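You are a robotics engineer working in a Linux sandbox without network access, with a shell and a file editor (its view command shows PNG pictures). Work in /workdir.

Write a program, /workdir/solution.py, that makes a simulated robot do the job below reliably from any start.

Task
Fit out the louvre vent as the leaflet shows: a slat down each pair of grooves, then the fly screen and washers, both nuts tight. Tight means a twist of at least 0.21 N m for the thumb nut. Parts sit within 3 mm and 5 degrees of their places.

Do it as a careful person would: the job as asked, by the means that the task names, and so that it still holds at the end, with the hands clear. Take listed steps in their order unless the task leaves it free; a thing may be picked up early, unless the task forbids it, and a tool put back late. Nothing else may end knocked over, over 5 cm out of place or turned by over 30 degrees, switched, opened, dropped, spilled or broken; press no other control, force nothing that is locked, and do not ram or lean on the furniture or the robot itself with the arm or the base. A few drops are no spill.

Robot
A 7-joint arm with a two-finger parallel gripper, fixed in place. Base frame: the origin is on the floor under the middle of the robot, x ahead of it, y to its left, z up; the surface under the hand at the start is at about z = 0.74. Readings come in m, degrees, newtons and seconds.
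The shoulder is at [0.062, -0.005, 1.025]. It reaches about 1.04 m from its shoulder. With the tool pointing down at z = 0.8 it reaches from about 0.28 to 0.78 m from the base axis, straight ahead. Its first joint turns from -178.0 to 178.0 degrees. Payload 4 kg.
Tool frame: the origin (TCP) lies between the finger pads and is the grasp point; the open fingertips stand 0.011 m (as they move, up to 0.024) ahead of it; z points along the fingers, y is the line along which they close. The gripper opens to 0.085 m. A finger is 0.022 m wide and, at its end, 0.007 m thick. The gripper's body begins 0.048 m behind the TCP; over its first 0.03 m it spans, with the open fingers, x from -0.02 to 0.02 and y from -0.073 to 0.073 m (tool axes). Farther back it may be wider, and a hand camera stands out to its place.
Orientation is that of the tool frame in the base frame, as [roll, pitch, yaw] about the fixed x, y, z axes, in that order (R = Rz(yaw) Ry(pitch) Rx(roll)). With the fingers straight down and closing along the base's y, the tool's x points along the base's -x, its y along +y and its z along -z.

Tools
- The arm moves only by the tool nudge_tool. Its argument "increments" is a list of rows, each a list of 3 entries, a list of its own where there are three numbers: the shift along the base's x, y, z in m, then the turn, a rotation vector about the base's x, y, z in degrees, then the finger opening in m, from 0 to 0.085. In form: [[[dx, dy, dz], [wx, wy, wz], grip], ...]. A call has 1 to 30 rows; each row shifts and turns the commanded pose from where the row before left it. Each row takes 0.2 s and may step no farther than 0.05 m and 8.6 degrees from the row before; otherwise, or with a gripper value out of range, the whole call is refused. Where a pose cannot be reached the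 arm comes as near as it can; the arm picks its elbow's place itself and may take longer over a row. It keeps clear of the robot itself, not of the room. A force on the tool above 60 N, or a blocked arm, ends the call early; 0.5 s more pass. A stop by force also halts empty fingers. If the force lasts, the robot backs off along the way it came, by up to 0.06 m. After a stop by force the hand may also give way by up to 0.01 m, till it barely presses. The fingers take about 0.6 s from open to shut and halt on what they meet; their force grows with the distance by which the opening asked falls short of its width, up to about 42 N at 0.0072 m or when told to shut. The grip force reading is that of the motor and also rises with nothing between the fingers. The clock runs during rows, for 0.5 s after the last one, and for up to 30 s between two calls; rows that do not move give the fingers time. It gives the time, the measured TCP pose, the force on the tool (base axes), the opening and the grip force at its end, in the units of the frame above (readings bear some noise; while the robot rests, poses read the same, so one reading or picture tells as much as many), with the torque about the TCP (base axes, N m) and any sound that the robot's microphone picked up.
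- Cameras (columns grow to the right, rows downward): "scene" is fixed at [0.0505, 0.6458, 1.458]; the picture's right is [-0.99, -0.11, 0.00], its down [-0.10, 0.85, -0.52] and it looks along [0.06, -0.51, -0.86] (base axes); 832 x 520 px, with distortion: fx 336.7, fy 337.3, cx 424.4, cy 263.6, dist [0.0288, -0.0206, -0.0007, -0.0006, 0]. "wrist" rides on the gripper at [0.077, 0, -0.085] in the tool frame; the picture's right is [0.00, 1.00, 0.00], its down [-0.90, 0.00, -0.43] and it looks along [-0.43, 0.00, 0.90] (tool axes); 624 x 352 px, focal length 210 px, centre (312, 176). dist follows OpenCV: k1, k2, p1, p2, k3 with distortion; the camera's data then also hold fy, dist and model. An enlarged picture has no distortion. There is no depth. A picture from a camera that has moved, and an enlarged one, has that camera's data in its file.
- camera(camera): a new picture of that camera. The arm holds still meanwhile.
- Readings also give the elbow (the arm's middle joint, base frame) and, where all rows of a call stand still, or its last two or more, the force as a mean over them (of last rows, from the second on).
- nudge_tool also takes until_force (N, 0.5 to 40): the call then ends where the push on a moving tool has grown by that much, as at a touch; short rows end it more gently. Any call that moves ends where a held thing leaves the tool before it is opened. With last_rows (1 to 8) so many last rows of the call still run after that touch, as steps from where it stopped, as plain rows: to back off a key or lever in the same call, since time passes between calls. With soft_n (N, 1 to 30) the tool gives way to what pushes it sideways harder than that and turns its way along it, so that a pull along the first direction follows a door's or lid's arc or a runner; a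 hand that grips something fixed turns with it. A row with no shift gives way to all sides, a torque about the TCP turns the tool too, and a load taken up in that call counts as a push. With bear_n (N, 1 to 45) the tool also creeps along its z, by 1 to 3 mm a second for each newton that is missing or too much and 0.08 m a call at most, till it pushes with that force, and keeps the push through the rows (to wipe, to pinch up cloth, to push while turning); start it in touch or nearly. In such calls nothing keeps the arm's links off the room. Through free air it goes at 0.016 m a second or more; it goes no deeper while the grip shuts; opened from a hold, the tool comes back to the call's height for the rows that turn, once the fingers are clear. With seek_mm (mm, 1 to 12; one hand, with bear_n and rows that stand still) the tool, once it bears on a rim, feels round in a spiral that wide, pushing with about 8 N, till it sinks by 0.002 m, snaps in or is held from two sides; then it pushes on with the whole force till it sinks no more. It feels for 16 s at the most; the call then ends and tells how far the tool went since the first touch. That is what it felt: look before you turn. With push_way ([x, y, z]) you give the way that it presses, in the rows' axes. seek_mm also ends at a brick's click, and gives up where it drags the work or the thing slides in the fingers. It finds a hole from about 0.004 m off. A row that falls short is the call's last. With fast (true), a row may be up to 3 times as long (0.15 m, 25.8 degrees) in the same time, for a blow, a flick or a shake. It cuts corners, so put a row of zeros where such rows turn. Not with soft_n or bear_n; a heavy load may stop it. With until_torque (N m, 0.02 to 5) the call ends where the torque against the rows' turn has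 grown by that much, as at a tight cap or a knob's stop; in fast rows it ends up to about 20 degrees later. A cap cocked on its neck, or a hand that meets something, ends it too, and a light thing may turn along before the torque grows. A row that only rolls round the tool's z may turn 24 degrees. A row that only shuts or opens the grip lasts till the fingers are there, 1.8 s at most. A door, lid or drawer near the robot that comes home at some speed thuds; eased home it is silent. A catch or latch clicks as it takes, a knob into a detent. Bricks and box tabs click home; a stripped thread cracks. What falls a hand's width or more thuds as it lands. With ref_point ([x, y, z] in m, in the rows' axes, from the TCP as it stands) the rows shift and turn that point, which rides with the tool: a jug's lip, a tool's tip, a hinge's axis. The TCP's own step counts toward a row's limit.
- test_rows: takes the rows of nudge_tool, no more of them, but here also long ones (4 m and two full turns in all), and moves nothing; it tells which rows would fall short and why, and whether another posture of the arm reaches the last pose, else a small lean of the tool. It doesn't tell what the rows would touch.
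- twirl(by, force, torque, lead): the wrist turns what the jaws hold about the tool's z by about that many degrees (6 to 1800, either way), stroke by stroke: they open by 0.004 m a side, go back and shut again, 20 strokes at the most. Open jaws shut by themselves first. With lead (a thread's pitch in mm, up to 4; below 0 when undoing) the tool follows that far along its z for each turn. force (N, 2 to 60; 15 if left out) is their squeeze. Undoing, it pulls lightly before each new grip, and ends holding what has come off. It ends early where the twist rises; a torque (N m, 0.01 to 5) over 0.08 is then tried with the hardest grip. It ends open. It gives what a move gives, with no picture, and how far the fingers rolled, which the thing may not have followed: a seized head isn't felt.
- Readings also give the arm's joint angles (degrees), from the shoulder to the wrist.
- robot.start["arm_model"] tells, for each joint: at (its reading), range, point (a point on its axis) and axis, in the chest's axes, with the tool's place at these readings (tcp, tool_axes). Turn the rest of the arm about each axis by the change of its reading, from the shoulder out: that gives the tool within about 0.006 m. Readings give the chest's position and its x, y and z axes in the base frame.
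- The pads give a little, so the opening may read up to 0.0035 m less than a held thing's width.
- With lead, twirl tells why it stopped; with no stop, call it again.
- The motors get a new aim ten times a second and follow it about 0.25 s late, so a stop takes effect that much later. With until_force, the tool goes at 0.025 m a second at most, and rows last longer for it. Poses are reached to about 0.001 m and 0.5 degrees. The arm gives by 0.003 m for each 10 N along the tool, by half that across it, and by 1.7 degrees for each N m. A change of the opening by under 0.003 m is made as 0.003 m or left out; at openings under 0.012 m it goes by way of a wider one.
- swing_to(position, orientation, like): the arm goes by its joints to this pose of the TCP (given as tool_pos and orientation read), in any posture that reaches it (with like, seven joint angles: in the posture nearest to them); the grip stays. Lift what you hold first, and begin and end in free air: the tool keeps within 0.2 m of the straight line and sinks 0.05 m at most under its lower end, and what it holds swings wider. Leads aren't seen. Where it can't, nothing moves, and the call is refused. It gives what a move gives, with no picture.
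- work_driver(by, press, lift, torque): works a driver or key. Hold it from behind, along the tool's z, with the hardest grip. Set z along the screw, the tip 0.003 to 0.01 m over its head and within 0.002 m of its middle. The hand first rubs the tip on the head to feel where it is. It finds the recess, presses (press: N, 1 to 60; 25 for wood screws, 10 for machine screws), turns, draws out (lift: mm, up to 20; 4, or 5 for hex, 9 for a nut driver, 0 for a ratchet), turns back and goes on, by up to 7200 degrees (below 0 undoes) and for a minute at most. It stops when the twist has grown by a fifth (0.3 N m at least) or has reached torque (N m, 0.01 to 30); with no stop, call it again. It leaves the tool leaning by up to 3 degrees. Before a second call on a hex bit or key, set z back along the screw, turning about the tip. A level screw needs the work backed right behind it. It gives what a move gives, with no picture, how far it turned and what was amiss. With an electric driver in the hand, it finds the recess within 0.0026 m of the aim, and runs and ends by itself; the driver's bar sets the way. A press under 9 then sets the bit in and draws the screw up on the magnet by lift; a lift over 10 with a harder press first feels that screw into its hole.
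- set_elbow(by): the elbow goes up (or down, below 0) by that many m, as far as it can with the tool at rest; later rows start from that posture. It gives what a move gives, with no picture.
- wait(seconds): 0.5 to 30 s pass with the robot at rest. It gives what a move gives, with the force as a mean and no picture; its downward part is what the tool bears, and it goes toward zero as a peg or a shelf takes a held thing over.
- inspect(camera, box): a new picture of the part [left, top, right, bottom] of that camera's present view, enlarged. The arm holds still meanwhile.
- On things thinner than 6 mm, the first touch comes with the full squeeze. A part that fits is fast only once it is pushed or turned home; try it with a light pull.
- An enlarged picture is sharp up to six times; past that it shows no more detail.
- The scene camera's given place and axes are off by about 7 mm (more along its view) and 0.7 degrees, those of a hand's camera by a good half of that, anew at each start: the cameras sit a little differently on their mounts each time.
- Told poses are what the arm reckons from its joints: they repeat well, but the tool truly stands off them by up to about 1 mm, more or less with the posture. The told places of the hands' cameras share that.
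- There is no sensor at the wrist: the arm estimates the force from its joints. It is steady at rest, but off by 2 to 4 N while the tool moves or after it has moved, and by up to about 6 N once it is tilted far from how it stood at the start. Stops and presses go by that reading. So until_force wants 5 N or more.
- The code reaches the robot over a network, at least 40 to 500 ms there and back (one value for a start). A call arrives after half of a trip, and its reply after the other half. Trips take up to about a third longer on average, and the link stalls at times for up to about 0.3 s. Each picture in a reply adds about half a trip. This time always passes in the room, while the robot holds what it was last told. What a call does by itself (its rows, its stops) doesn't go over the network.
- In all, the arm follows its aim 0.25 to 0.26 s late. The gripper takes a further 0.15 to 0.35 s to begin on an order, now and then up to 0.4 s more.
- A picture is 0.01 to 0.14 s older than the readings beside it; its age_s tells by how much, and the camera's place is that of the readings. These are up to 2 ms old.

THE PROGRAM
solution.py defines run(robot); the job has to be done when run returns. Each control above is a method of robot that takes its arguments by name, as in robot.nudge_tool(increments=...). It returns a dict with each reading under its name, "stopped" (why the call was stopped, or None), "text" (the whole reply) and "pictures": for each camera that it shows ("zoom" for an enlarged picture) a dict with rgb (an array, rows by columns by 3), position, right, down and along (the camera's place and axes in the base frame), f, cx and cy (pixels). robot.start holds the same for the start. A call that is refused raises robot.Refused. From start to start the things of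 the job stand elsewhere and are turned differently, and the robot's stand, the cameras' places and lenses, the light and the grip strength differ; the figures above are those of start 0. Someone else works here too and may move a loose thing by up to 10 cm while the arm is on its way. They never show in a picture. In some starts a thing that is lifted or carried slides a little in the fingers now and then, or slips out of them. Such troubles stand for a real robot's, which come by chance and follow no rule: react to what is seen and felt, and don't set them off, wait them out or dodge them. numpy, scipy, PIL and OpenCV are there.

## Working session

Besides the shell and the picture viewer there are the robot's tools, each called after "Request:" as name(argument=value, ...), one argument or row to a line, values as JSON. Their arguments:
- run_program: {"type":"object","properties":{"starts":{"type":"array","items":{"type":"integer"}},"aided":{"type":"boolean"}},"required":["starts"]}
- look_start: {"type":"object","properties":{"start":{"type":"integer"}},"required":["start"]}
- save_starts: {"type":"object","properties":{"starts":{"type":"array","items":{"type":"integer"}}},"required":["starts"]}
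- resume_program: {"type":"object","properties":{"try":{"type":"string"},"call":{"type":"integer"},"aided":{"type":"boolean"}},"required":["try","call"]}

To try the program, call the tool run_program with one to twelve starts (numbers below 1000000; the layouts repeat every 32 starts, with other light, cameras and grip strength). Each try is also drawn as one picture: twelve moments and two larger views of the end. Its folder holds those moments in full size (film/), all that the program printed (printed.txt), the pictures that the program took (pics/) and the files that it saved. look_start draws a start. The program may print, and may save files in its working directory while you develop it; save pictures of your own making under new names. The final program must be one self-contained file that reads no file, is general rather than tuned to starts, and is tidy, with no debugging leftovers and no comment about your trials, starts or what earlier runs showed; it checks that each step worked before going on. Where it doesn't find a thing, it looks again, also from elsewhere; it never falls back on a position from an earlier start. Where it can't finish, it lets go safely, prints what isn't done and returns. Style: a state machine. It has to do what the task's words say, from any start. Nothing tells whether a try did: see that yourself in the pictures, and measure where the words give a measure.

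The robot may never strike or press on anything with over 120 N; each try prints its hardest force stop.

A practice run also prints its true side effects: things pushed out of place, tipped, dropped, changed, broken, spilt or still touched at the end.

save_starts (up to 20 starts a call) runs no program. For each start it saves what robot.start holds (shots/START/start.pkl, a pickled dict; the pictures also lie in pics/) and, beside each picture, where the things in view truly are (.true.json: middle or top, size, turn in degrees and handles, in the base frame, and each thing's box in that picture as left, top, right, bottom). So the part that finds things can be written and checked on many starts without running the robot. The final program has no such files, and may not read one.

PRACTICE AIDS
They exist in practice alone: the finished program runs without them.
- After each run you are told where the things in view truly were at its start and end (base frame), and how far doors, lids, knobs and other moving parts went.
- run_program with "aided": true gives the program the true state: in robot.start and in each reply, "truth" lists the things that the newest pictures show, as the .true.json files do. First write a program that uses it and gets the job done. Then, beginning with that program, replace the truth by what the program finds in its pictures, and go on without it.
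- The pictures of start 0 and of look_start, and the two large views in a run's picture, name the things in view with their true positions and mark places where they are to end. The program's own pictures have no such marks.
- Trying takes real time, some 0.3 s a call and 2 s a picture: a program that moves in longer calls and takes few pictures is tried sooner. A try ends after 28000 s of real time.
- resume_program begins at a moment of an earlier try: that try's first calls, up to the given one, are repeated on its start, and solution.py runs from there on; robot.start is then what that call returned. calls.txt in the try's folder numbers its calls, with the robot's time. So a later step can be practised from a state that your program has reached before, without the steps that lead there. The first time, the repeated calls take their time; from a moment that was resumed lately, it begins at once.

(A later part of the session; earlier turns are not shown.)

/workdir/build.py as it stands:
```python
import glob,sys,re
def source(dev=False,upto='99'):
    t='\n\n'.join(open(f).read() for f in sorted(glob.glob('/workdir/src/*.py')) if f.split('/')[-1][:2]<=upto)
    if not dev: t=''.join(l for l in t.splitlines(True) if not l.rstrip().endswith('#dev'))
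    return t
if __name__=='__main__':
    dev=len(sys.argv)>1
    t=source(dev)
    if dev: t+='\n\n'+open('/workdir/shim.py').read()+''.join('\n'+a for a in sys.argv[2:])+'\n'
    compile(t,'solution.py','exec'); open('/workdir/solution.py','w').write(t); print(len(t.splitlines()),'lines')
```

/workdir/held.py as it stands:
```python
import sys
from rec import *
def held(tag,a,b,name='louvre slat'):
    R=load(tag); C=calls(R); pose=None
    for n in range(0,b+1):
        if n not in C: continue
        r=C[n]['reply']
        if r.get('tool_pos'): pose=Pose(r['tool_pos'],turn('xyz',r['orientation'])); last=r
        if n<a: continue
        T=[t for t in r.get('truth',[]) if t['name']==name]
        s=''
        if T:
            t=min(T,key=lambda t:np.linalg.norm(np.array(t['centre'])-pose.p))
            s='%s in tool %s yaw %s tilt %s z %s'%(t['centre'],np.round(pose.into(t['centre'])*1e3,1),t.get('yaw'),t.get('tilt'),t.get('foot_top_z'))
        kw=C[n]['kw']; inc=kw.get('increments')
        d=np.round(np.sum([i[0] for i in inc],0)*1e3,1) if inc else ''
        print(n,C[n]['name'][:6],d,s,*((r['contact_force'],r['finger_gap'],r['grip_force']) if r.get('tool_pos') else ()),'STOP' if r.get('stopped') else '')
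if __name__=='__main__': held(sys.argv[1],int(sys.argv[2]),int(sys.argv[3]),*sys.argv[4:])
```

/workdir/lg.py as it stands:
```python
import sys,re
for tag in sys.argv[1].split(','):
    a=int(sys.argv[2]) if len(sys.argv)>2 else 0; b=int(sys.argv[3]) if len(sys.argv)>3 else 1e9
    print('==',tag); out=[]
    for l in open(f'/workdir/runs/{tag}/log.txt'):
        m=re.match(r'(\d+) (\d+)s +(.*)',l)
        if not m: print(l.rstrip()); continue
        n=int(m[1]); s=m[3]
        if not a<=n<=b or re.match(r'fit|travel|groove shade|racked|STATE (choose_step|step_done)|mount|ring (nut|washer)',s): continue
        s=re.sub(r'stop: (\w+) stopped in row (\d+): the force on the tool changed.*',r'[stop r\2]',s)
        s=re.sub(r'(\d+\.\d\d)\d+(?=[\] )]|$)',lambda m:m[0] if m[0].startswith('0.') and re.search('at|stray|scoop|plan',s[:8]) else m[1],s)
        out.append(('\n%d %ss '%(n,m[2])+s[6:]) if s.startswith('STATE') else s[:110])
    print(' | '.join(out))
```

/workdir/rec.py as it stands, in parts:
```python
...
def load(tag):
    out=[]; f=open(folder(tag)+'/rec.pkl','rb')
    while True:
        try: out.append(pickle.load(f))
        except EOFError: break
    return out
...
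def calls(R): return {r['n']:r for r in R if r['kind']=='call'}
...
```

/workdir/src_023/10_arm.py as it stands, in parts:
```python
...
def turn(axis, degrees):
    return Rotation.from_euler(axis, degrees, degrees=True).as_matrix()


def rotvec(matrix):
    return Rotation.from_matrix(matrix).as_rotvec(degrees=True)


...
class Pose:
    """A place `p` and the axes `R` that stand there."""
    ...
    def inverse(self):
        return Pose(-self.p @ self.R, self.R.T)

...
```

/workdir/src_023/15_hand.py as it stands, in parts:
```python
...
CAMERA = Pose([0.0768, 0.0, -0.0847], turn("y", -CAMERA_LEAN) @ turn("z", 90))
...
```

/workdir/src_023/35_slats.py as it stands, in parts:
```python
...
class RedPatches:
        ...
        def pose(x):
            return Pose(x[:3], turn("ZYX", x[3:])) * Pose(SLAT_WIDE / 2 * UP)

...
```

View /workdir/v1.png

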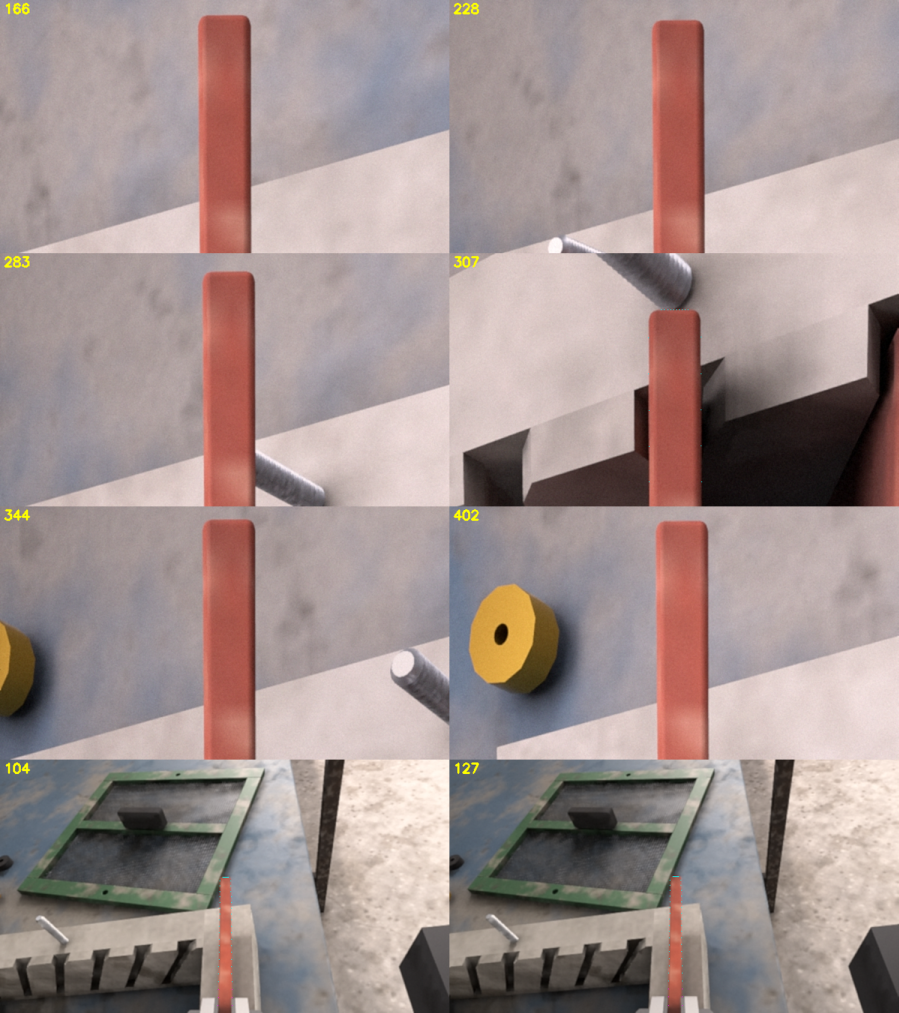

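```bash
cd /workdir; python lg.py 023_start33 280 420 | cut -c1-200; python lg.py 023_start40 440 | cut -c1-200 | head -24; python lg.py 023_start42 0 70 | cut -c1-200; grep -a -E "mount|fit" runs/023_start42/log.txt | head -12 | cut -c1-200; cat replay.py
```

```text
== 023_start33

295 547s carry_slat | slat shift -6.25 | 
301 559s square_slat | stop: swing_to the held thing left the tool; the commanded pose is now the measured one | SETBACK the part slipped out of the fingers | DROP at [0.6229 0.0514 0.9055] lifted [0.
308 584s recover | 
310 586s find_vent | 
315 595s find_slats | red at [0.6889 0.0329 0.7705] 0.9833 | stray [0.6954 0.0560 0.7526 -92.59 -4.26 92.30] -19440.17 0.9388 0.0081 | slats 1 1 | 
349 688s choose_slat | plan 4 slat loose 0 (20 0.0000 0.0220 0 0.0360 42.76 105.74) | 
349 688s take_slat | 
362 728s carry_slat | slat shift 0.3400 | 
368 739s insert_slat | enter 0.00 0.00 at 4.88 rise -0.02 tip -0.65 [0.20 0.00 0.90] | enter 0.00 0.03 at 36.04 rise -0.03 tip -0.10 [2.70 0.80 -0.30] | 
384 758s check_slat | height 4 -0.04 | 
388 766s choose_slat | SETBACK no slat can be brought to its grooves | 
388 766s recover | 
390 778s find_vent | 
394 785s find_slats | red at [0.6889 0.0329 0.7705] 0.9854
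== 023_start40

449 780s fit_screen | screen moved [-1.22 -0.27 1.10] [-0.08 0.00 0.26] | [stop r4] | enter [0.00 0.00] [0.51 -0.02 38.33] [0.40 0.40 -1.80] | screen moved [0.07 -0.20 0.11] [0.08 -0.21 -0.06] | [stop
513 840s check_screen | 
514 840s find_rings | 
523 848s take_ring | plan washer -15.00 [0.0000 0.0000 0.0180] -89.94 | gripped 0.02 | SETBACK the washer does not show in the hand | 
537 864s recover | 
539 867s find_vent | 
542 870s fit_screen | SETBACK the screen is not in the hand | 
546 874s recover | 
548 878s find_vent | 
551 880s fit_screen | SETBACK the screen is not in the hand | 
555 884s recover | 
557 887s find_vent | 
560 889s fit_screen | SETBACK the screen is not in the hand | 
564 893s recover | 
566 896s find_vent | 
569 898s fit_screen | SETBACK the screen is not in the hand | 
573 902s recover | 
575 906s find_vent | 
578 908s fit_screen | SETBACK the screen is not in the hand | 
582 912s recover | 
584 915s find_vent | 
587 917s fit_screen | SETBACK the screen is not in the hand | 
== 023_start42

0 0s survey | 
3 6s calibrate | SETBACK the views of the vent do not agree | 
23 54s recover | 
25 58s survey | 
31 72s calibrate | 
54 124s find_slats
3 6s fit [0.32 -0.04 0.86 0.00 0.00 0.79] sup 0.82 101 doubt [1.29 0.30 2.19 0.00 0.00 0.16] views (3) spot_vent
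5 12s fit [0.84 0.03 0.00 0.00 0.00 -0.13] sup 0.48 75 doubt [0.39 0.77 0.00 0.00 0.00 0.21] views (5) <genexpr>
5 12s fit [0.76 -2.68 0.00 0.00 0.00 -0.46] sup 0.39 61 doubt [0.36 1.17 0.00 0.00 0.00 0.23] views (5) <genexpr>
5 12s fit [-0.57 9.44 0.00 0.00 0.00 0.04] sup 0.41 63 doubt [0.35 0.89 0.00 0.00 0.00 0.16] views (5) <genexpr>
23 54s fit [1.84 -2.51 -1.37 0.00 0.00 0.12] sup 0.32 431 doubt [0.18 0.19 0.76 0.00 0.00 0.09] views (16 18 20 23) calibrate
23 54s fit [-0.52 -0.59 -0.02 0.00 0.00 -0.04] sup 0.36 937 doubt [0.10 0.14 0.46 0.00 0.00 0.06] views (16 18 20 23) calibrate
23 54s mount [1.26 0.5831 -0.3628 -0.1278 -0.2308 -0.3317] vent [0.2888 -0.2427 0.7945] -135.14 8
29 66s fit [-3.71 0.65 -7.39 0.00 0.00 0.80] sup 0.81 100 doubt [1.52 0.33 2.70 0.00 0.00 0.16] views (29) spot_vent
29 66s fit [0.12 -0.48 -0.98 0.00 0.00 -1.21] sup 0.79 89 doubt [0.40 1.64 2.98 0.00 0.00 0.20] views (29) spot_vent
29 66s fit [-1.81 6.49 7.46 0.00 0.00 0.89] sup 0.65 86 doubt [0.31 1.18 2.24 0.00 0.00 0.18] views (29) spot_vent
31 72s fit [-0.49 -1.01 4.07 0.00 0.00 0.81] sup 1.00 230 doubt [0.18 0.18 0.42 0.00 0.00 0.09] views (31) spot_vent
34 82s fit [-1.07 8.86 0.00 0.00 0.00 -0.05] sup 0.95 130 doubt [0.17 0.56 0.00 0.00 0.00 0.08] views (34) <genexpr>
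"""replays a run's replies into the present source; drops into the handler on divergence"""
import sys,pickle,cv2,numpy as np,build,rec,os
class End(BaseException): pass
class Fake:
    class Refused(Exception): pass
    def __init__(s,R,upto=None):
        s.R=[r for r in R if r['kind'] in('call','refused')]; s.i=1; s.start=s.dec(s.R[0]); s.upto=upto
    def dec(s,r):
        d=dict(r['reply']); d['pictures']={c:dict(p,rgb=cv2.imdecode(p['rgb'],1)) for c,p in d['pictures'].items()}; return d
    def __getattr__(s,name):
        def call(**kw):
            if s.i>=len(s.R): raise End('end of record at %s'%name)
            r=s.R[s.i]; s.i+=1
            if s.upto and r['n']>s.upto: raise End('upto')
            if r['name']!=name: raise End('diverged at %d: %s instead of %s'%(r['n'],name,r['name']))
            if r['kind']=='refused': raise s.Refused(r['text'])
            return s.dec(r)
        return call
def replay(tag,upto=None,extra=''):
    G={}; exec(compile(build.source(True)+'\n\n'+open('/workdir/shim.py').read()+'\n'+extra,'sol','exec'),G)
    R=rec.load(tag); os.makedirs('/tmp/rp',exist_ok=True); os.chdir('/tmp/rp')
    try: G['run'](Fake(R,upto))
    except End as e: print('END',e)
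    G['_L']['f'].close(); G['_L']['rec'].close(); os.chdir('/workdir')
    return G
if __name__=='__main__':
    replay(sys.argv[1],int(sys.argv[2]) if len(sys.argv)>2 else None)
```

```bash
cd /workdir; grep -a -v -E "travel" runs/023_start40/log.txt | awk '$1>=449 && $1<=540' | grep -a -v -E "fit .*(measure_vent|screen_in_hand|<listcomp>|resting)" | cut -c1-150 | grep -a -v "<genexpr>" | head -50; python rec.py 023_start40 527 529 533 537;  cp v1.png v2.png; python rec.py 023_start42 3 5 29 31
```

```text
449 780s STATE fit_screen
453 784s screen moved [-1.22 -0.2748 1.10] [-0.0806 0.0035 0.2698]
462 794s   stop: nudge_tool stopped in row 4: the force on the tool changed by as much as was asked; the commanded pose now lies on the row's line, as
462 794s enter [0.0000 0.0000] [0.5100 -0.0292 38.33] [0.4000 0.4000 -1.80]
466 795s screen moved [0.0736 -0.2024 0.1170] [0.0839 -0.2137 -0.0634]
475 805s   stop: nudge_tool stopped in row 4: the force on the tool changed by as much as was asked; the commanded pose now lies on the row's line, as
475 805s enter [0.0020 0.0000] [2.53 0.1699 38.26] [-0.3000 0.3000 -1.90]
479 806s screen moved [-0.0260 0.0535 -0.0683] [-0.0489 0.0168 0.0239]
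488 816s   stop: nudge_tool stopped in row 4: the force on the tool changed by as much as was asked; the commanded pose now lies on the row's line, as
488 816s enter [-0.0020 0.0000] [-2.03 -0.7624 37.65] [-0.2000 -1.40 -2.00]
492 817s screen moved [0.0803 0.2303 0.0214] [-0.0616 0.0445 0.0128]
501 827s   stop: nudge_tool stopped in row 4: the force on the tool changed by as much as was asked; the commanded pose now lies on the row's line, as
501 827s enter [0.0010 0.0017] [1.36 1.42 38.29] [-0.2000 -0.3000 -2.00]
505 828s screen moved [-0.1043 -0.1136 0.1112] [0.1589 0.0971 -0.0095]
510 835s enter [-0.0010 -0.0017] [-0.9936 -2.25 28.08] [0.7000 0.3000 -1.80]
511 836s down [-1.04 -1.99 8.49] [-2.30 -1.10 9.70]
513 840s STATE check_screen
514 840s fit [0.00 0.13 -0.28 0.01 -0.05 -0.02] sup 0.96 255 doubt [2.00 0.12 0.18 0.12 0.16 0.07] views (514) check_screen
514 840s STATE step_done
514 840s STATE choose_step
514 840s STATE find_rings
517 843s ring nut 0.8611 93 [0.6375 0.0178 0.7556] [0.0000 0.0000 1.0000]
518 843s ring washer 0.9823 111 [0.5975 -0.1190 0.7476] [0.0000 0.0000 1.00]
519 843s ring washer 0.9722 105 [0.6421 0.2398 0.7476] [0.0000 0.0000 1.00]
520 843s ring washer 0.1724 20 [0.7475 -0.0899 0.7506] [-0.9755 0.2202 0.0000]
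523 848s ring nut 1.00 108 [0.7602 -0.1084 0.7556] [0.0000 0.0000 1.0000]
523 848s STATE choose_step
523 848s STATE take_ring
523 848s plan washer -15.00 [0.0000 0.0000 0.0180] -89.94
526 852s fit [-0.37 -0.74 -0.29 0.00 0.00 0.00] sup 0.97 106 doubt [0.13 0.03 0.35 0.00 0.00 0.00] views (526) take_ring
528 856s fit [0.04 -0.23 0.04 0.00 0.00 0.00] sup 0.97 111 doubt [0.11 0.02 0.20 0.00 0.00 0.00] views (528) take_ring
534 861s fit [0.05 0.04 -0.01 0.00 0.00 0.00] sup 0.97 111 doubt [0.10 0.02 0.16 0.00 0.00 0.00] views (534) take_ring
536 864s gripped 0.0208
537 864s SETBACK the washer does not show in the hand
537 864s STATE recover
539 867s STATE find_ventTraceback (most recent call last):
  File "/workdir/rec.py", line 40, in <module>
    ims=[overlay(R,n,'-raw' not in opts,'-all' not in opts) for n in ns]
         ~~~~~~~^^^^^^^^^^^^^^^^^^^^^^^^^^^^^^^^^^^^^^^^^^^
  File "/workdir/rec.py", line 26, in overlay
    c=calls(R)[n]; p=pic(c); im=p['rgb'].copy()
                                ~^^^^^^^
TypeError: 'NoneType' object is not subscriptable
```

```bash
cd /workdir; grep -a " mount " runs/023_*/log.txt | cut -c1-140; python lg.py 023_start40 0 300 | cut -c1-260;  python held.py 023_start40 152 180
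```

```text
runs/023_start32/log.txt:31 63s mount [-4.27 -0.7265 0.9999 0.1787 -0.1154 0.3072] vent [0.4500 0.1506 0.7944] 0.1243 10
runs/023_start33/log.txt:28 55s mount [-0.4325 -0.3535 0.6199 -0.5671 -0.0183 0.2325] vent [0.4999 0.0508 0.7955] -0.1212 10
runs/023_start34/log.txt:31 62s mount [1.06 0.5247 -1.49 0.0116 -0.3355 0.0198] vent [0.5009 0.1501 0.7954] -0.0496 10
runs/023_start35/log.txt:27 54s mount [-2.21 0.0473 1.18 -0.4119 -0.0413 0.0205] vent [0.4507 0.1497 0.7955] 0.0132 10
runs/023_start36/log.txt:31 61s mount [2.60 2.31 5.29 -0.3698 -0.0693 -0.2535] vent [0.5013 0.0508 0.7949] -0.0542 10
runs/023_start37/log.txt:29 60s mount [-4.22 3.70 -1.55 -0.4612 0.0436 0.1091] vent [0.5493 0.1516 0.7959] 0.1073 10
runs/023_start38/log.txt:27 62s mount [-0.2558 -5.02 -1.54 -0.3421 -0.0832 -0.0345] vent [0.4007 -0.0005 0.7954] -0.0636 10
runs/023_start39/log.txt:30 62s mount [1.96 3.61 -0.6711 -0.1925 -0.0047 0.1725] vent [0.4506 0.0007 0.7958] 0.0553 10
runs/023_start40/log.txt:27 51s mount [-1.59 6.42 2.41 0.2255 -0.2302 0.2713] vent [0.4502 0.2003 0.7948] 0.1134 10
runs/023_start41/log.txt:27 50s mount [-0.3641 -1.87 1.59 -0.3113 -0.3654 -0.0653] vent [0.5499 0.1023 0.7950] 0.0960 10
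runs/023_start42/log.txt:23 54s mount [1.26 0.5831 -0.3628 -0.1278 -0.2308 -0.3317] vent [0.2888 -0.2427 0.7945] -135.14 8
runs/023_start42/log.txt:54 124s mount [-2.39 -0.5607 4.15 -0.2027 0.3210 0.0343] vent [0.3539 -0.2832 0.7945] -45.11 10
runs/023_start43/log.txt:31 63s mount [-1.21 -1.89 3.61 -0.0586 0.3790 -0.2529] vent [0.4504 0.1491 0.7954] -0.0235 10
== 023_start40

0 0s survey | 
4 6s calibrate | 
27 51s find_slats | slats 6 0 | 
42 93s choose_slat | plan 0 slat loose 5 (20 0.0000 0.0160 0 0.0260 33.35 80.90) | 
42 93s take_slat | 
57 118s carry_slat | slat shift 0.8774 | 
62 126s square_slat | touch [-0.41 0.41 3.16] [0.60 0.50 -0.50] | press [-0.58 0.07 -2.17] [0.32 0.09 -0.12] [-2.00 0.20 14.60] | squared [3.72 1.45 -0.25] [-2.54 -0.42 -0.90] [0.02 0.14 -0.04] [-2.00 0.20 14.60] | 
69 141s carry_slat | slat shift -0.0474 | 
74 148s insert_slat | enter 0.00 0.00 at 5.27 rise 1.73 tip 1.85 [-1.70 2.20 6.10] | 
86 160s square_slat | touch [0.68 0.45 3.72] [-0.40 -0.40 2.50] | press [0.50 0.53 -0.05] [0.27 0.15 -0.12] [-1.70 -0.70 15.60] | squared [2.59 0.10 -0.02] [-2.52 0.25 -1.05] [0.00 0.28 0.05] [-1.70 -0.70 15.60] | 
93 174s carry_slat | slat shift 0.0123 | 
98 181s insert_slat | enter -0.70 0.00 at 4.38 rise 1.44 tip 1.26 [-1.20 2.70 6.00] | 
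110 193s square_slat | touch [0.57 0.71 2.86] [-0.50 0.30 0.30] | press [-0.17 0.45 -0.21] [0.32 0.52 -0.10] [-1.30 0.30 15.70] | squared [1.41 0.70 -0.12] [-2.62 0.07 -1.16] [-0.02 0.79 0.03] [-1.30 0.30 15.70] | 
117 207s carry_slat | slat shift 0.0140 | 
122 214s insert_slat | enter -1.40 0.00 at 5.72 rise -0.02 tip 0.10 [-1.10 0.50 0.10] | enter -1.40 0.02 at 24.50 rise -0.02 tip 0.20 [-1.70 1.00 0.70] | 
138 230s check_slat | height 0 -0.18 | 
146 250s choose_slat | plan 1 slat loose 3 (20 0.0000 0.0220 0 0.0360 37.81 85.10) | 
146 250s take_slat | 
161 279s carry_slat | slat shift None | 
166 288s square_slat | touch [0.15 -0.39 3.07] [0.40 0.10 -1.10] | press [0.06 -0.95 -0.80] [0.34 0.03 0.05] [-1.40 -0.10 13.60] | squared [4.61 -1.07 0.19] [-4.44 -0.07 -2.33] [0.01 -0.03 -0.02] [-1.40 -0.10 13.60] | 
174 304s carry_slat | slat shift -0.0764 | 
178 309s insert_slat | enter -0.70 0.00 at 5.89 rise -0.01 tip 0.21 [-0.30 1.20 -0.60] | enter -0.70 0.03 at 36.12 rise -0.03 tip -0.19 [-1.30 1.40 0.30] | 
194 326s check_slat | height 1 -0.44 | 
202 347s choose_slat | plan 2 slat loose 2 (20 0.0000 0.0220 0 0.0360 43.52 87.72) | 
202 347s take_slat | 
223 381s carry_slat | slat shift None | 
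228 390s square_slat | touch [0.84 0.12 2.81] [-0.10 1.00 -1.10] | press [0.24 -0.47 -0.92] [0.38 -0.05 0.06] [-0.40 -1.60 11.50] | squared [4.03 -1.01 0.17] [-3.98 -0.18 -1.49] [0.00 -0.33 0.06] [-0.40 -1.60 11.50] | 
235 404s carry_slat | slat shift 0.0009 | 
239 408s insert_slat | enter -0.35 0.00 at 5.73 rise -0.01 tip 0.21 [-1.50 1.20 0.30] | enter -0.35 0.03 at 36.15 rise -0.04 tip -0.41 [-0.80 0.90 -1.20] | 
255 425s check_slat | height 2 -0.05 | 
263 447s choose_slat | plan 3 slat loose 0 (20 0.0000 0.0220 0 0.0360 49.69 90.57) | 
263 447s take_slat | 
278 476s carry_slat | slat shift None | 
283 485s square_slat | touch [0.02 0.27 2.57] [0.40 0.70 -1.80] | press [-0.16 -0.06 -1.32] [0.02 -0.14 0.01] [-0.60 -1.00 16.80] | squared [3.45 -0.76 0.13] [-4.42 -0.14 -2.24] [-0.07 -0.46 0.03] [-0.60 -1.00 16.80] | 
290 498s carry_slat | slat shift -0.0914 | 
294 503s insert_slat
152 camera  [0.356, 0.491, 0.775] in tool [-82.4  -1.5  56.5] yaw -69.0 tilt 0 z [0.748, 0.802] 
153 inspec  [0.356, 0.491, 0.775] in tool [-82.4  -1.5  56.5] yaw -69.0 tilt 0 z [0.748, 0.802] 
154 nudge_ [ 20.2 -56.2 -19.9] [0.356, 0.491, 0.775] in tool [-20.4  -0.4  58. ] yaw -69.0 tilt 0 z [0.748, 0.802] [-0.7, -0.8, -0.1] 0.0221 0.0 
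155 nudge_ [ -0.8   3.8 -30.2] [0.356, 0.491, 0.775] in tool [-13.3  -1.2  28.1] yaw -69.0 tilt 0 z [0.748, 0.802] [-0.2, -0.8, 0.9] 0.0221 0.1 
156 camera  [0.356, 0.491, 0.775] in tool [-13.3  -1.2  28.1] yaw -69.0 tilt 0 z [0.748, 0.802] 
157 inspec  [0.356, 0.491, 0.775] in tool [-13.3  -1.2  28.1] yaw -69.0 tilt 0 z [0.748, 0.802] 
158 nudge_ [0. 0. 0.] [0.356, 0.492, 0.775] in tool [-12.3  -0.9  28.5] yaw -69.0 tilt 0 z [0.748, 0.802] [-0.2, -0.7, 1.0] 0.0061 39.6 
159 wait  [0.356, 0.492, 0.775] in tool [-12.3  -0.9  28.5] yaw -69.0 tilt 0 z [0.748, 0.802] [-0.2, -0.7, 1.0] 0.0061 40.4 
160 inspec  [0.356, 0.492, 0.775] in tool [-12.3  -0.9  28.5] yaw -69.0 tilt 0 z [0.748, 0.802] 
161 nudge_ [-0. -0. 80.] [0.356, 0.491, 0.855] in tool [-13.   -0.6  28. ] yaw -69.0 tilt 0 z [0.828, 0.882] [-0.9, -1.3, -2.4] 0.0061 39.6 
162 swing_  [0.316, 0.316, 0.927] in tool [-12.7  -0.7  28.2] yaw -4.0 tilt 14 z [0.9, 0.954] [0.2, -0.3, -1.9] 0.0061 39.8 
163 swing_  [0.354, 0.198, 0.932] in tool [-12.9   0.   28.1] yaw 85.0 tilt 34 z [0.908, 0.956] [-0.2, 1.2, -1.2] 0.0061 39.3 
164 swing_  [0.359, 0.193, 0.862] in tool [-12.7   0.1  28.5] yaw 90.0 tilt 35 z [0.838, 0.886] [-0.5, 1.4, -0.4] 0.0061 39.8 
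165 camera  [0.359, 0.194, 0.862] in tool [-13.6   0.1  28.2] yaw 90.0 tilt 35 z [0.838, 0.886] 
166 inspec  [0.359, 0.194, 0.862] in tool [-13.6   0.1  28.2] yaw 90.0 tilt 35 z [0.838, 0.886] 
167 swing_  [0.348, 0.192, 0.864] in tool [-13.2  -0.2  28.2] yaw 90.0 tilt 29 z [0.839, 0.889] [-1.1, 1.0, -0.9] 0.0061 40.0 
168 swing_  [0.325, 0.193, 0.869] in tool [-13.6  -0.6  28.5] yaw 90.0 tilt 17 z [0.843, 0.896] [-2.6, 2.2, -1.4] 0.0061 39.7 
169 swing_  [0.313, 0.193, 0.873] in tool [-12.7  -0.5  28.1] yaw 90.0 tilt 10 z [0.845, 0.9] [-0.5, -0.2, -1.5] 0.0061 39.9 
170 nudge_ [ -0.1   2.2 -46.6] [0.312, 0.195, 0.826] in tool [-12.8  -0.4  28.4] yaw 90.0 tilt 10 z [0.799, 0.853] [0.4, 0.1, -1.1] 0.0061 39.7 
171 nudge_ [0. 0. 0.] [0.312, 0.195, 0.822] in tool [-12.8  -0.2  28.5] yaw 90.0 tilt 10 z [0.795, 0.849] [-1.4, -0.1, 13.6] 0.0061 39.5 
172 inspec  [0.312, 0.195, 0.822] in tool [-12.8  -0.2  28.5] yaw 90.0 tilt 10 z [0.795, 0.849] 
173 inspec  [0.312, 0.195, 0.822] in tool [-12.8  -0.2  28.5] yaw 90.0 tilt 10 z [0.795, 0.849] 
174 nudge_ [ 0.  0. 50.] [0.312, 0.195, 0.866] in tool [-13.7  -0.4  28.6] yaw 90.0 tilt 10 z [0.839, 0.894] [-0.2, 0.8, -2.1] 0.0061 40.3 
175 swing_  [0.336, 0.194, 0.863] in tool [-12.3  -0.3  28.8] yaw 90.0 tilt 23 z [0.837, 0.89] [-1.6, 1.5, -0.9] 0.0061 39.3 
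176 swing_  [0.359, 0.196, 0.862] in tool [-12.5  -0.6  28.2] yaw 90.0 tilt 35 z [0.838, 0.886] [-0.3, 1.6, -1.6] 0.0061 40.4 
177 camera  [0.359, 0.196, 0.862] in tool [-12.5  -0.6  28.2] yaw 90.0 tilt 35 z [0.838, 0.886] 
178 inspec  [0.359, 0.196, 0.862] in tool [-12.5  -0.6  28.2] yaw 90.0 tilt 35 z [0.838, 0.886] 
179 nudge_ [  0.1   3.8 -34.8] [0.359, 0.2, 0.826] in tool [-12.8   0.2  28.1] yaw 90.0 tilt 35 z [0.802, 0.851] [-0.6, 0.3, -0.3] 0.0061 39.5 
180 camera  [0.359, 0.2, 0.826] in tool [-12.8   0.2  28.1] yaw 90.0 tilt 35 z [0.802, 0.851] 
```

```bash
cd /workdir; python rec.py 023_start40 152 153 156 157 160 537; grep -a " fit " runs/023_start40/log.txt | awk '($1>=150 && $1<=161) || $1==537' | cut -c1-150
```

```text
152 267s fit [-1.53 -1.03 0.00 0.00 0.00 0.71] sup 1.00 44 doubt [0.24 0.54 0.00 0.00 0.00 0.46] views (152) take_slat
153 267s fit [0.10 0.02 0.00 0.00 0.00 -0.01] sup 1.00 68 doubt [0.04 0.31 0.00 0.00 0.00 0.20] views (152 153) take_slat
157 271s fit [-0.50 0.30 0.00 0.00 0.00 0.10] sup 1.00 82 doubt [0.02 0.14 0.00 0.00 0.00 0.09] views (156 157) take_slat
157 271s fit [0.03 0.20 -0.93 0.00 0.00 0.14] sup 0.97 146 doubt [0.04 0.14 0.09 0.00 0.00 0.09] views (152 153 156 157) take_slat
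160 274s fit [-0.00 0.30 0.00 0.00 0.00 0.00] sup 0.40 8 doubt [5.00 0.03 0.00 0.00 0.00 0.00] views (160) <genexpr>
160 274s fit [0.00 0.29 0.00 0.00 0.00 0.00] sup 0.71 10 doubt [5.00 0.03 0.00 0.00 0.00 0.00] views (160) <genexpr>
160 274s fit [1.59 0.30 0.00 0.00 0.00 0.00] sup 1.00 18 doubt [0.02 0.03 0.00 0.00 0.00 0.00] views (160) <genexpr>
537 864s fit [0.20 -0.37 -1.38 0.00 -1.66 0.00] sup 0.25 21 doubt [0.42 0.11 0.65 0.00 0.89 0.00] views (537) <genexpr>
537 864s fit [-0.36 -0.22 -0.33 0.00 -6.43 0.00] sup 0.21 18 doubt [0.50 0.16 0.79 0.00 0.71 0.00] views (537) <genexpr>
537 864s fit [0.28 0.23 0.91 0.00 5.98 0.00] sup 0.14 12 doubt [0.70 0.12 1.10 0.00 1.64 0.00] views (537) <genexpr>
537 864s fit [-0.89 0.84 1.32 0.00 -1.67 0.00] sup 0.20 18 doubt [0.50 0.10 0.82 0.00 0.95 0.00] views (537) <genexpr>
```

View /workdir/v1.png

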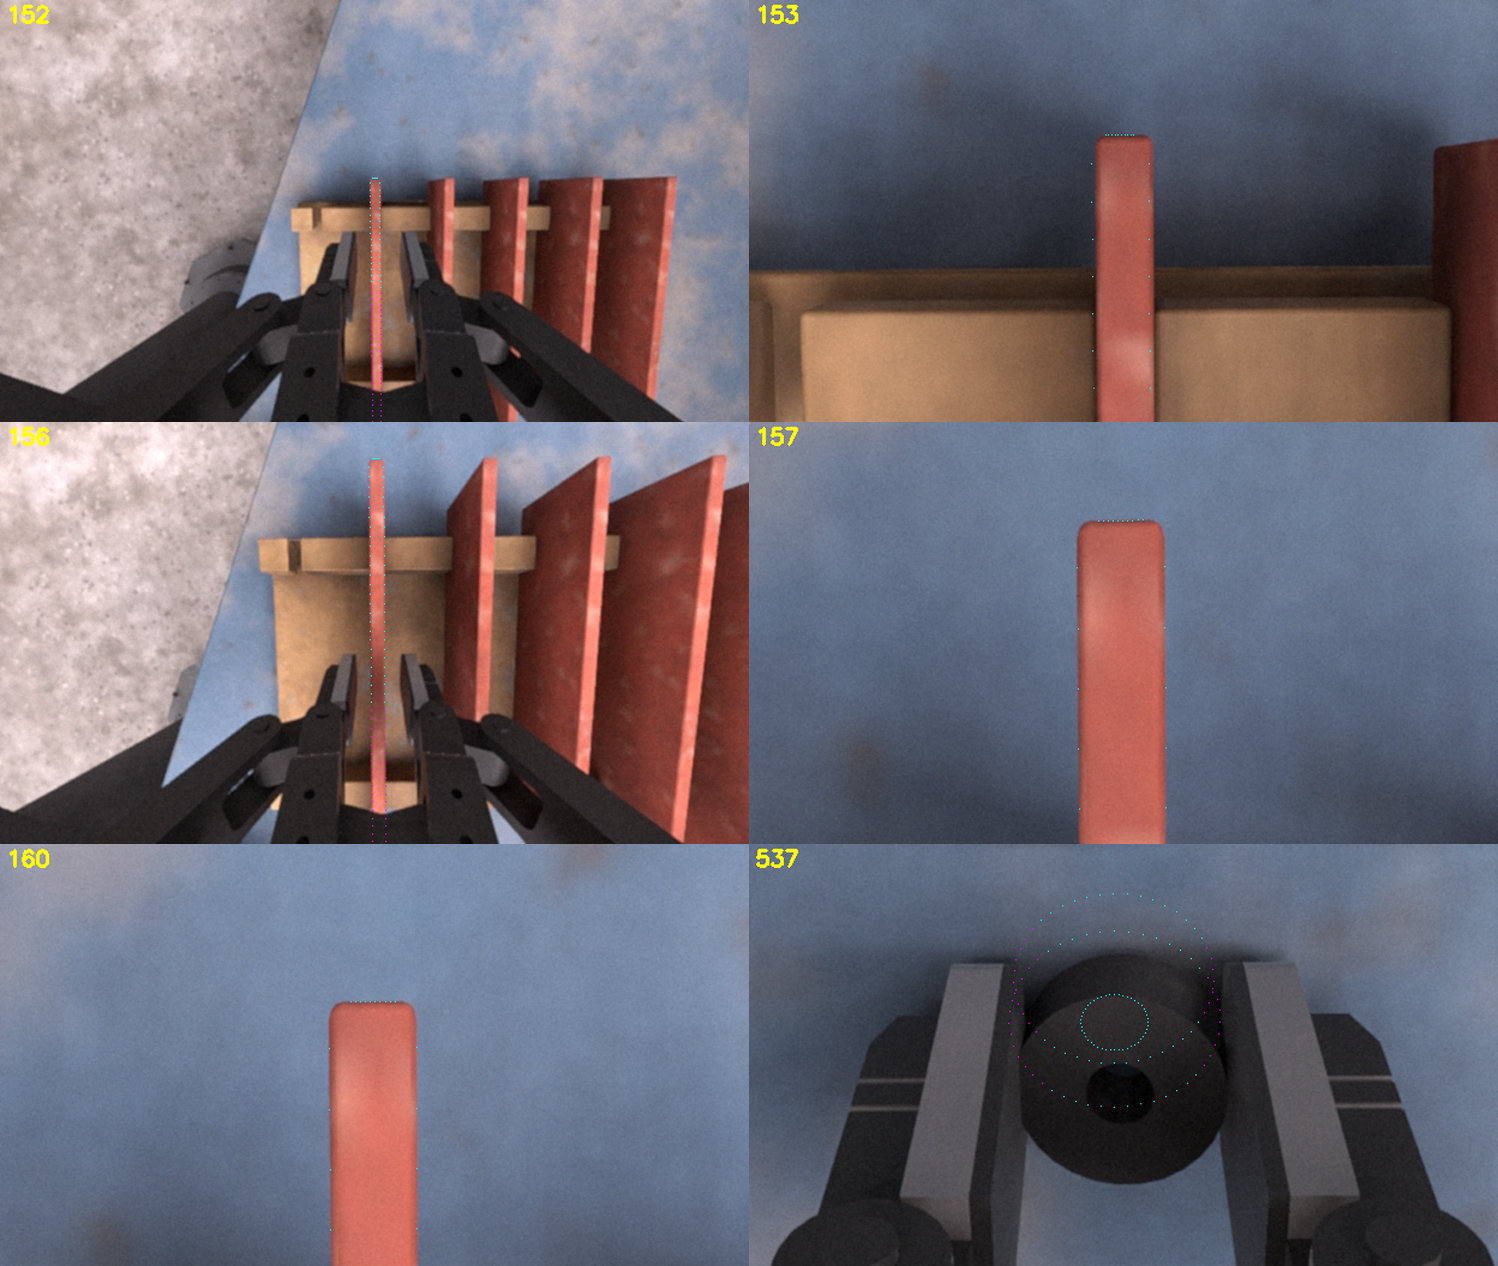

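```bash
cd /workdir; cat > t33.py <<'E'
from t14 import *
for d in sorted(glob.glob('runs/023_*')):
    tag=d.split('/')[1]; R=load(tag); C=calls(R); O=[];B=[]; fs=set()
    for n,c in C.items():
        r=c['reply']
        if r.get('tool_pos'): pose=Pose(r['tool_pos'],turn('xyz',r['orientation']))
        ps=r['pictures']; p=ps.get('zoom') or ps.get('wrist')
        if p:
            if 'wrist' in ps: fs.add(round(p['f'],1))
            told=Pose(p['position'],Rotation.from_matrix(np.transpose([p['right'],p['down'],p['along']])).as_matrix())
            t=told*CAMERA.inverse(); e=pose.inverse()*t
            O.append(np.r_[e.p*1e3,rotvec(e.R)]); B.append(np.r_[(t.p-pose.p)*1e3,rotvec(t.R@pose.R.T)])
    O=np.array(O);B=np.array(B); print(tag,fs,'tool',np.median(O,0).round(2),O.std(0).round(2),'\n      base',np.median(B,0).round(2),B.std(0).round(2))
E
python t33.py
```

```text
023_start32 {210.4} tool [-0.02  0.16 -0.08 -0.01  0.04 -0.  ] [0.43 0.67 0.33 0.07 0.06 0.04] 
      base [-0.8   0.09  0.01 -0.04 -0.07 -0.01] [0.19 0.22 0.23 0.03 0.04 0.04]
023_start33 {210.4} tool [ 0.21 -0.31  0.04  0.   -0.    0.09] [0.7  0.51 0.44 0.08 0.09 0.06] 
      base [ 0.12  0.99  0.01  0.11  0.03 -0.08] [0.21 0.25 0.21 0.04 0.04 0.05]
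023_start34 {210.4} tool [ 0.12 -0.52  0.12 -0.02  0.03  0.04] [0.47 0.68 0.29 0.04 0.04 0.07] 
      base [ 0.9   0.1   0.03 -0.03 -0.   -0.04] [0.18 0.23 0.2  0.04 0.03 0.07]
023_start35 {210.4} tool [ 0.45  0.32  0.11  0.01  0.02 -0.02] [0.57 0.71 0.39 0.05 0.04 0.04] 
      base [ 0.79 -0.56 -0.02 -0.03 -0.03  0.02] [0.18 0.25 0.26 0.04 0.04 0.04]
023_start36 {210.4} tool [ 0.33 -0.65  0.17 -0.01  0.01  0.08] [0.55 0.75 0.24 0.06 0.08 0.07] 
      base [ 0.9   0.45  0.01  0.09 -0.03 -0.08] [0.19 0.21 0.2  0.03 0.03 0.07]
023_start37 {210.4} tool [-0.17  0.03  0.03 -0.    0.01 -0.01] [0.42 0.52 0.35 0.03 0.03 0.03] 
      base [-0.53  0.38 -0.08 -0.    0.    0.01] [0.17 0.25 0.26 0.03 0.03 0.04]
023_start38 {210.4} tool [ 0.34 -0.01  0.1   0.02  0.01 -0.03] [0.5  0.77 0.33 0.07 0.07 0.05] 
      base [ 0.88 -0.37  0.05  0.05 -0.    0.04] [0.23 0.27 0.29 0.06 0.06 0.05]
023_start39 {210.4} tool [-0.15 -0.25 -0.03  0.03  0.03 -0.05] [0.46 0.41 0.33 0.07 0.07 0.05] 
      base [ 0.28  0.59 -0.02 -0.05 -0.06  0.06] [0.15 0.2  0.25 0.04 0.06 0.05]
023_start40 {210.4} tool [1.98 0.33 1.04 0.04 0.03 0.04] [0.6  0.5  0.25 0.08 0.07 0.05] 
      base [-0.02 -0.88 -0.42  0.04 -0.1  -0.03] [1.25 1.75 0.54 0.03 0.05 0.04]
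023_start41 {210.4} tool [-0.26 -0.23  0.01  0.02  0.02 -0.07] [0.72 0.46 0.43 0.09 0.07 0.07] 
      base [-0.41  0.8   0.02  0.01 -0.09  0.08] [0.19 0.24 0.24 0.05 0.05 0.06]
023_start42 {210.4} tool [-0.13 -0.15 -0.02 -0.01  0.01  0.03] [0.56 0.44 0.37 0.06 0.06 0.06] 
      base [ 0.58  0.43  0.03  0.03 -0.05 -0.04] [0.22 0.23 0.25 0.04 0.03 0.07]
023_start43 {210.4} tool [ 0.27  0.27  0.13  0.01  0.01 -0.03] [0.37 0.48 0.3  0.04 0.04 0.03] 
      base [ 0.56 -0.37  0.   -0.01 -0.01  0.03] [0.17 0.2  0.17 0.04 0.03 0.04]
```

```bash
cd /workdir; python - <<'E'
from t14 import *
R=load('023_start40'); r=R[0]['reply']
print(r.keys()); print({k:v for k,v in r['pictures']['wrist'].items() if k!='rgb'}); print(r['text'][:1500] if r.get('text') else None); print(r['arm_model'])
E
cat > t33.py <<'E'
from t14 import *
done=set()
for d in sorted(glob.glob('runs/01[2-9]_*')+glob.glob('runs/02*_*')):
    tag=d.split('/')[1]
    if tag[4:] in done: continue
    try: R=load(tag)
    except Exception: continue
    done.add(tag[4:]); C=calls(R); A=[];B=[]; W=[]
    for n,c in C.items():
        r=c['reply']
        if r.get('tool_pos'): pose=Pose(r['tool_pos'],turn('xyz',r['orientation']))
        ps=r['pictures']; p=ps.get('zoom') or ps.get('wrist')
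        if p:
            if 'wrist' in ps: f=p['f']
            told=Pose(p['position'],Rotation.from_matrix(np.transpose([p['right'],p['down'],p['along']])).as_matrix())
            t=told*CAMERA.inverse(); A.append(np.c_[np.eye(3),t.R]); B.append(np.c_[(t.p-pose.p)*1e3,rotvec(t.R@pose.R.T)])
    A=np.vstack(A);B=np.vstack(B); x=np.linalg.lstsq(A,B,rcond=None)[0]
    print(tag,round(f,1),len(A)//3,'base',x[:3,0].round(1),'tool',x[3:,0].round(2),'rot tool',x[3:,1].round(2),'res',(B-A@x).std(0).round(2))
E
python t33.py
```

```text
dict_keys(['stopped', 'text', 'time_s', 'tool_pos', 'orientation', 'contact_force', 'moment', 'finger_gap', 'grip_force', 'joint angles', 'elbow', 'chest position', 'chest axes', 'truth', 'arm_model', 'pictures'])
{'position': array([0.3666, 0.1111, 1.1703]), 'right': array([-7.0e-04,  1.0e+00,  1.7e-03]), 'down': array([ 9.019e-01, -1.000e-04,  4.320e-01]), 'along': array([ 0.4319,  0.0019, -0.9019]), 'f': 210.4, 'cx': 312.0, 'cy': 176.0, 'age_s': 0.033}
time_s: 0.0
tool_pos: [0.4462, 0.1121, 1.0866]
orientation: [179.9, 0.0, -179.9]
contact_force: [0.0, 0.0, 0.0]
moment: [0.0, 0.0, 0.0]
finger_gap: 0.0851
grip_force: 0.0
joint angles: [-28.7, 24.7, -68.2, 83.4, 22.8, 87.1, 141.3]
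elbow: [0.205, -0.0901, 1.41]
chest position: [0.0, -0.0, 1.0248]
chest axes: [[1.0, 0.0004, 0.0], [-0.0004, 1.0, 0.0], [0.0, 0.0, 1.0]]
{'at': [-28.66, 24.69, -68.19, 83.43, 22.81, 87.09, 141.26], 'range': [[-175.0, 175.0], [-126.0, 126.0], [-175.0, 175.0], [2.0, 145.0], [-175.0, 175.0], [-117.0, 117.0], [-175.0, 175.0]], 'point': [[0.06, 0.0, -0.1284], [0.0574, -0.0047, 0.0], [0.1315, -0.0525, 0.1911], [0.205, -0.09, 0.3848], [0.3637, 0.0451, 0.3768], [0.4461, 0.1115, 0.3714], [0.446, 0.1118, 0.204]], 'axis': [[0.0, 0.0, 1.0], [0.4795, 0.8775, 0.0], [-0.3666, 0.2003, -0.9086], [-0.562, 0.7306, 0.3879], [-0.7786, -0.6256, 0.0502], [-0.6263, 0.7796, 0.0008], [0.0, -0.001, 1.0]], 'slides': [False, False, False, False, False, False, False], 'tcp': [0.446, 0.1119, 0.0619], 'tool_axes': [[-1.0, -0.0008, 0.0], [-0.0008, 1.0, 0.001], [0.0, 0.001, -1.0]]}
012_start0 210.4 66 base [-0.6  0.3  0.1] tool [0.04 0.09 0.15] rot tool [-0.01  0.01  0.01] res [0.24 0.07]
012_start1 210.4 102 base [-0.   0.6 -0. ] tool [0.12 0.07 0.03] rot tool [-0.01  0.02  0.01] res [0.22 0.04]
012_start10 210.4 138 base [ 0.3 -1.1  0.2] tool [ 0.09 -0.01  0.19] rot tool [-0.    0.   -0.02] res [0.18 0.03]
012_start2 210.4 135 base [-0.6  0.6  0.2] tool [ 0.06 -0.04  0.14] rot tool [-0.01  0.02  0.  ] res [0.24 0.04]
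012_start3 210.4 146 base [0.6 0.4 0.1] tool [ 0.02 -0.03  0.09] rot tool [-0.01  0.02  0.  ] res [0.22 0.04]
012_start6 210.4 136 base [-0.7  0.5  0.2] tool [-0.01  0.03  0.24] rot tool [ 0.    0.02 -0.01] res [0.2  0.03]
013_start11 210.4 141 base [-0.8  0.5  0.2] tool [0.04 0.11 0.23] rot tool [-0.01  0.02  0.02] res [0.23 0.04]
013_start12 210.4 53 base [-0.9 -0.1  0.1] tool [ 0.09 -0.02  0.15] rot tool [-0.    0.03 -0.01] res [0.2  0.05]
013_start13 210.4 145 base [0.6 0.7 0.2] tool [ 0.08 -0.04  0.24] rot tool [-0.01  0.02  0.02] res [0.21 0.06]
013_start14 210.4 141 base [0.6 0.5 0.1] tool [ 0.08 -0.03  0.08] rot tool [-0.  0. -0.] res [0.19 0.03]
013_start15 210.4 163 base [ 0.2 -0.5  0.1] tool [ 0.03 -0.08  0.15] rot tool [0.   0.02 0.01] res [0.22 0.04]
013_start4 210.4 65 base [ 0.1 -1.   0.1] tool [ 0.06 -0.08  0.18] rot tool [-0.01  0.01 -0.01] res [0.19 0.04]
013_start5 210.4 45 base [ 0.9 -0.3  0.4] tool [0.04 0.12 0.4 ] rot tool [-0.01  0.02  0.02] res [0.2  0.05]
013_start7 210.4 143 base [-0.6  0.9  0.1] tool [0.06 0.05 0.12] rot tool [0.   0.02 0.  ] res [0.17 0.03]
013_start8 210.4 62 base [-1.   0.2  0.4] tool [0.02 0.03 0.45] rot tool [ 0.    0.01 -0.  ] res [0.23 0.04]
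013_start9 210.4 144 base [-0.6 -0.3  0.2] tool [0.03 0.06 0.19] rot tool [-0.01  0.02 -0.  ] res [0.23 0.04]
014_start16 210.4 146 base [-0.   0.9  0.2] tool [ 0.04 -0.02  0.21] rot tool [ 0.    0.02 -0.  ] res [0.19 0.04]
014_start17 210.4 273 base [-1.  -0.   0.1] tool [ 0.04 -0.04  0.05] rot tool [-0.02  0.02  0.01] res [0.24 0.04]
014_start18 210.4 124 base [-0.6 -0.3  0.1] tool [ 0.07 -0.01  0.13] rot tool [-0.    0.01 -0.02] res [0.19 0.04]
014_start19 210.4 230 base [-0.9 -0.5  0.1] tool [0.06 0.02 0.12] rot tool [-0.    0.01 -0.01] res [0.21 0.05]
014_start20 210.4 167 base [ 0.8 -0.2  0.1] tool [0.04 0.   0.24] rot tool [-0.01  0.01  0.03] res [0.22 0.04]
014_start21 210.4 90 base [-1.   0.4  0.2] tool [ 0.05 -0.02  0.32] rot tool [-0.01  0.01  0.02] res [0.19 0.04]
023_start32 210.4 144 base [-0.8  0.1  0.1] tool [ 0.02 -0.02  0.12] rot tool [-0.    0.01 -0.  ] res [0.21 0.04]
023_start33 210.4 184 base [0.1 1.  0.1] tool [ 0.07 -0.03  0.16] rot tool [ 0.    0.01 -0.02] res [0.21 0.04]
023_start34 210.4 157 base [0.8 0.1 0.1] tool [ 0.11 -0.08  0.09] rot tool [-0.    0.01  0.02] res [0.18 0.05]
023_start35 210.4 137 base [ 0.8 -0.6  0.1] tool [ 0.06 -0.03  0.12] rot tool [-0.    0.02  0.01] res [0.23 0.04]
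023_start36 210.4 139 base [0.8 0.4 0.1] tool [ 0.07 -0.07  0.18] rot tool [-0.    0.01  0.01] res [0.18 0.05]
023_start37 210.4 157 base [-0.5  0.4 -0. ] tool [0.12 0.03 0.03] rot tool [-0.    0.01 -0.01] res [0.22 0.03]
023_start38 210.4 136 base [ 0.8 -0.3  0.1] tool [0.12 0.05 0.17] rot tool [-0.01  0.01  0.01] res [0.24 0.06]
023_start39 210.4 170 base [0.3 0.6 0.1] tool [0.03 0.06 0.14] rot tool [-0.01  0.01  0.01] res [0.2  0.05]
023_start40 210.4 198 base [-0.4 -0.7  0.2] tool [ 2.17 -0.04  1.26] rot tool [-0.01  0.01  0.  ] res [0.22 0.04]
023_start41 210.4 149 base [-0.4  0.8  0.1] tool [0.08 0.05 0.12] rot tool [-0.01  0.02  0.02] res [0.21 0.05]
023_start42 210.4 167 base [0.6 0.5 0.1] tool [ 0.08 -0.05  0.15] rot tool [-0.01  0.01 -0.  ] res [0.22 0.05]
023_start43 210.4 148 base [ 0.5 -0.4  0.2] tool [0.05 0.03 0.24] rot tool [-0.    0.01  0.01] res [0.16 0.03]
```

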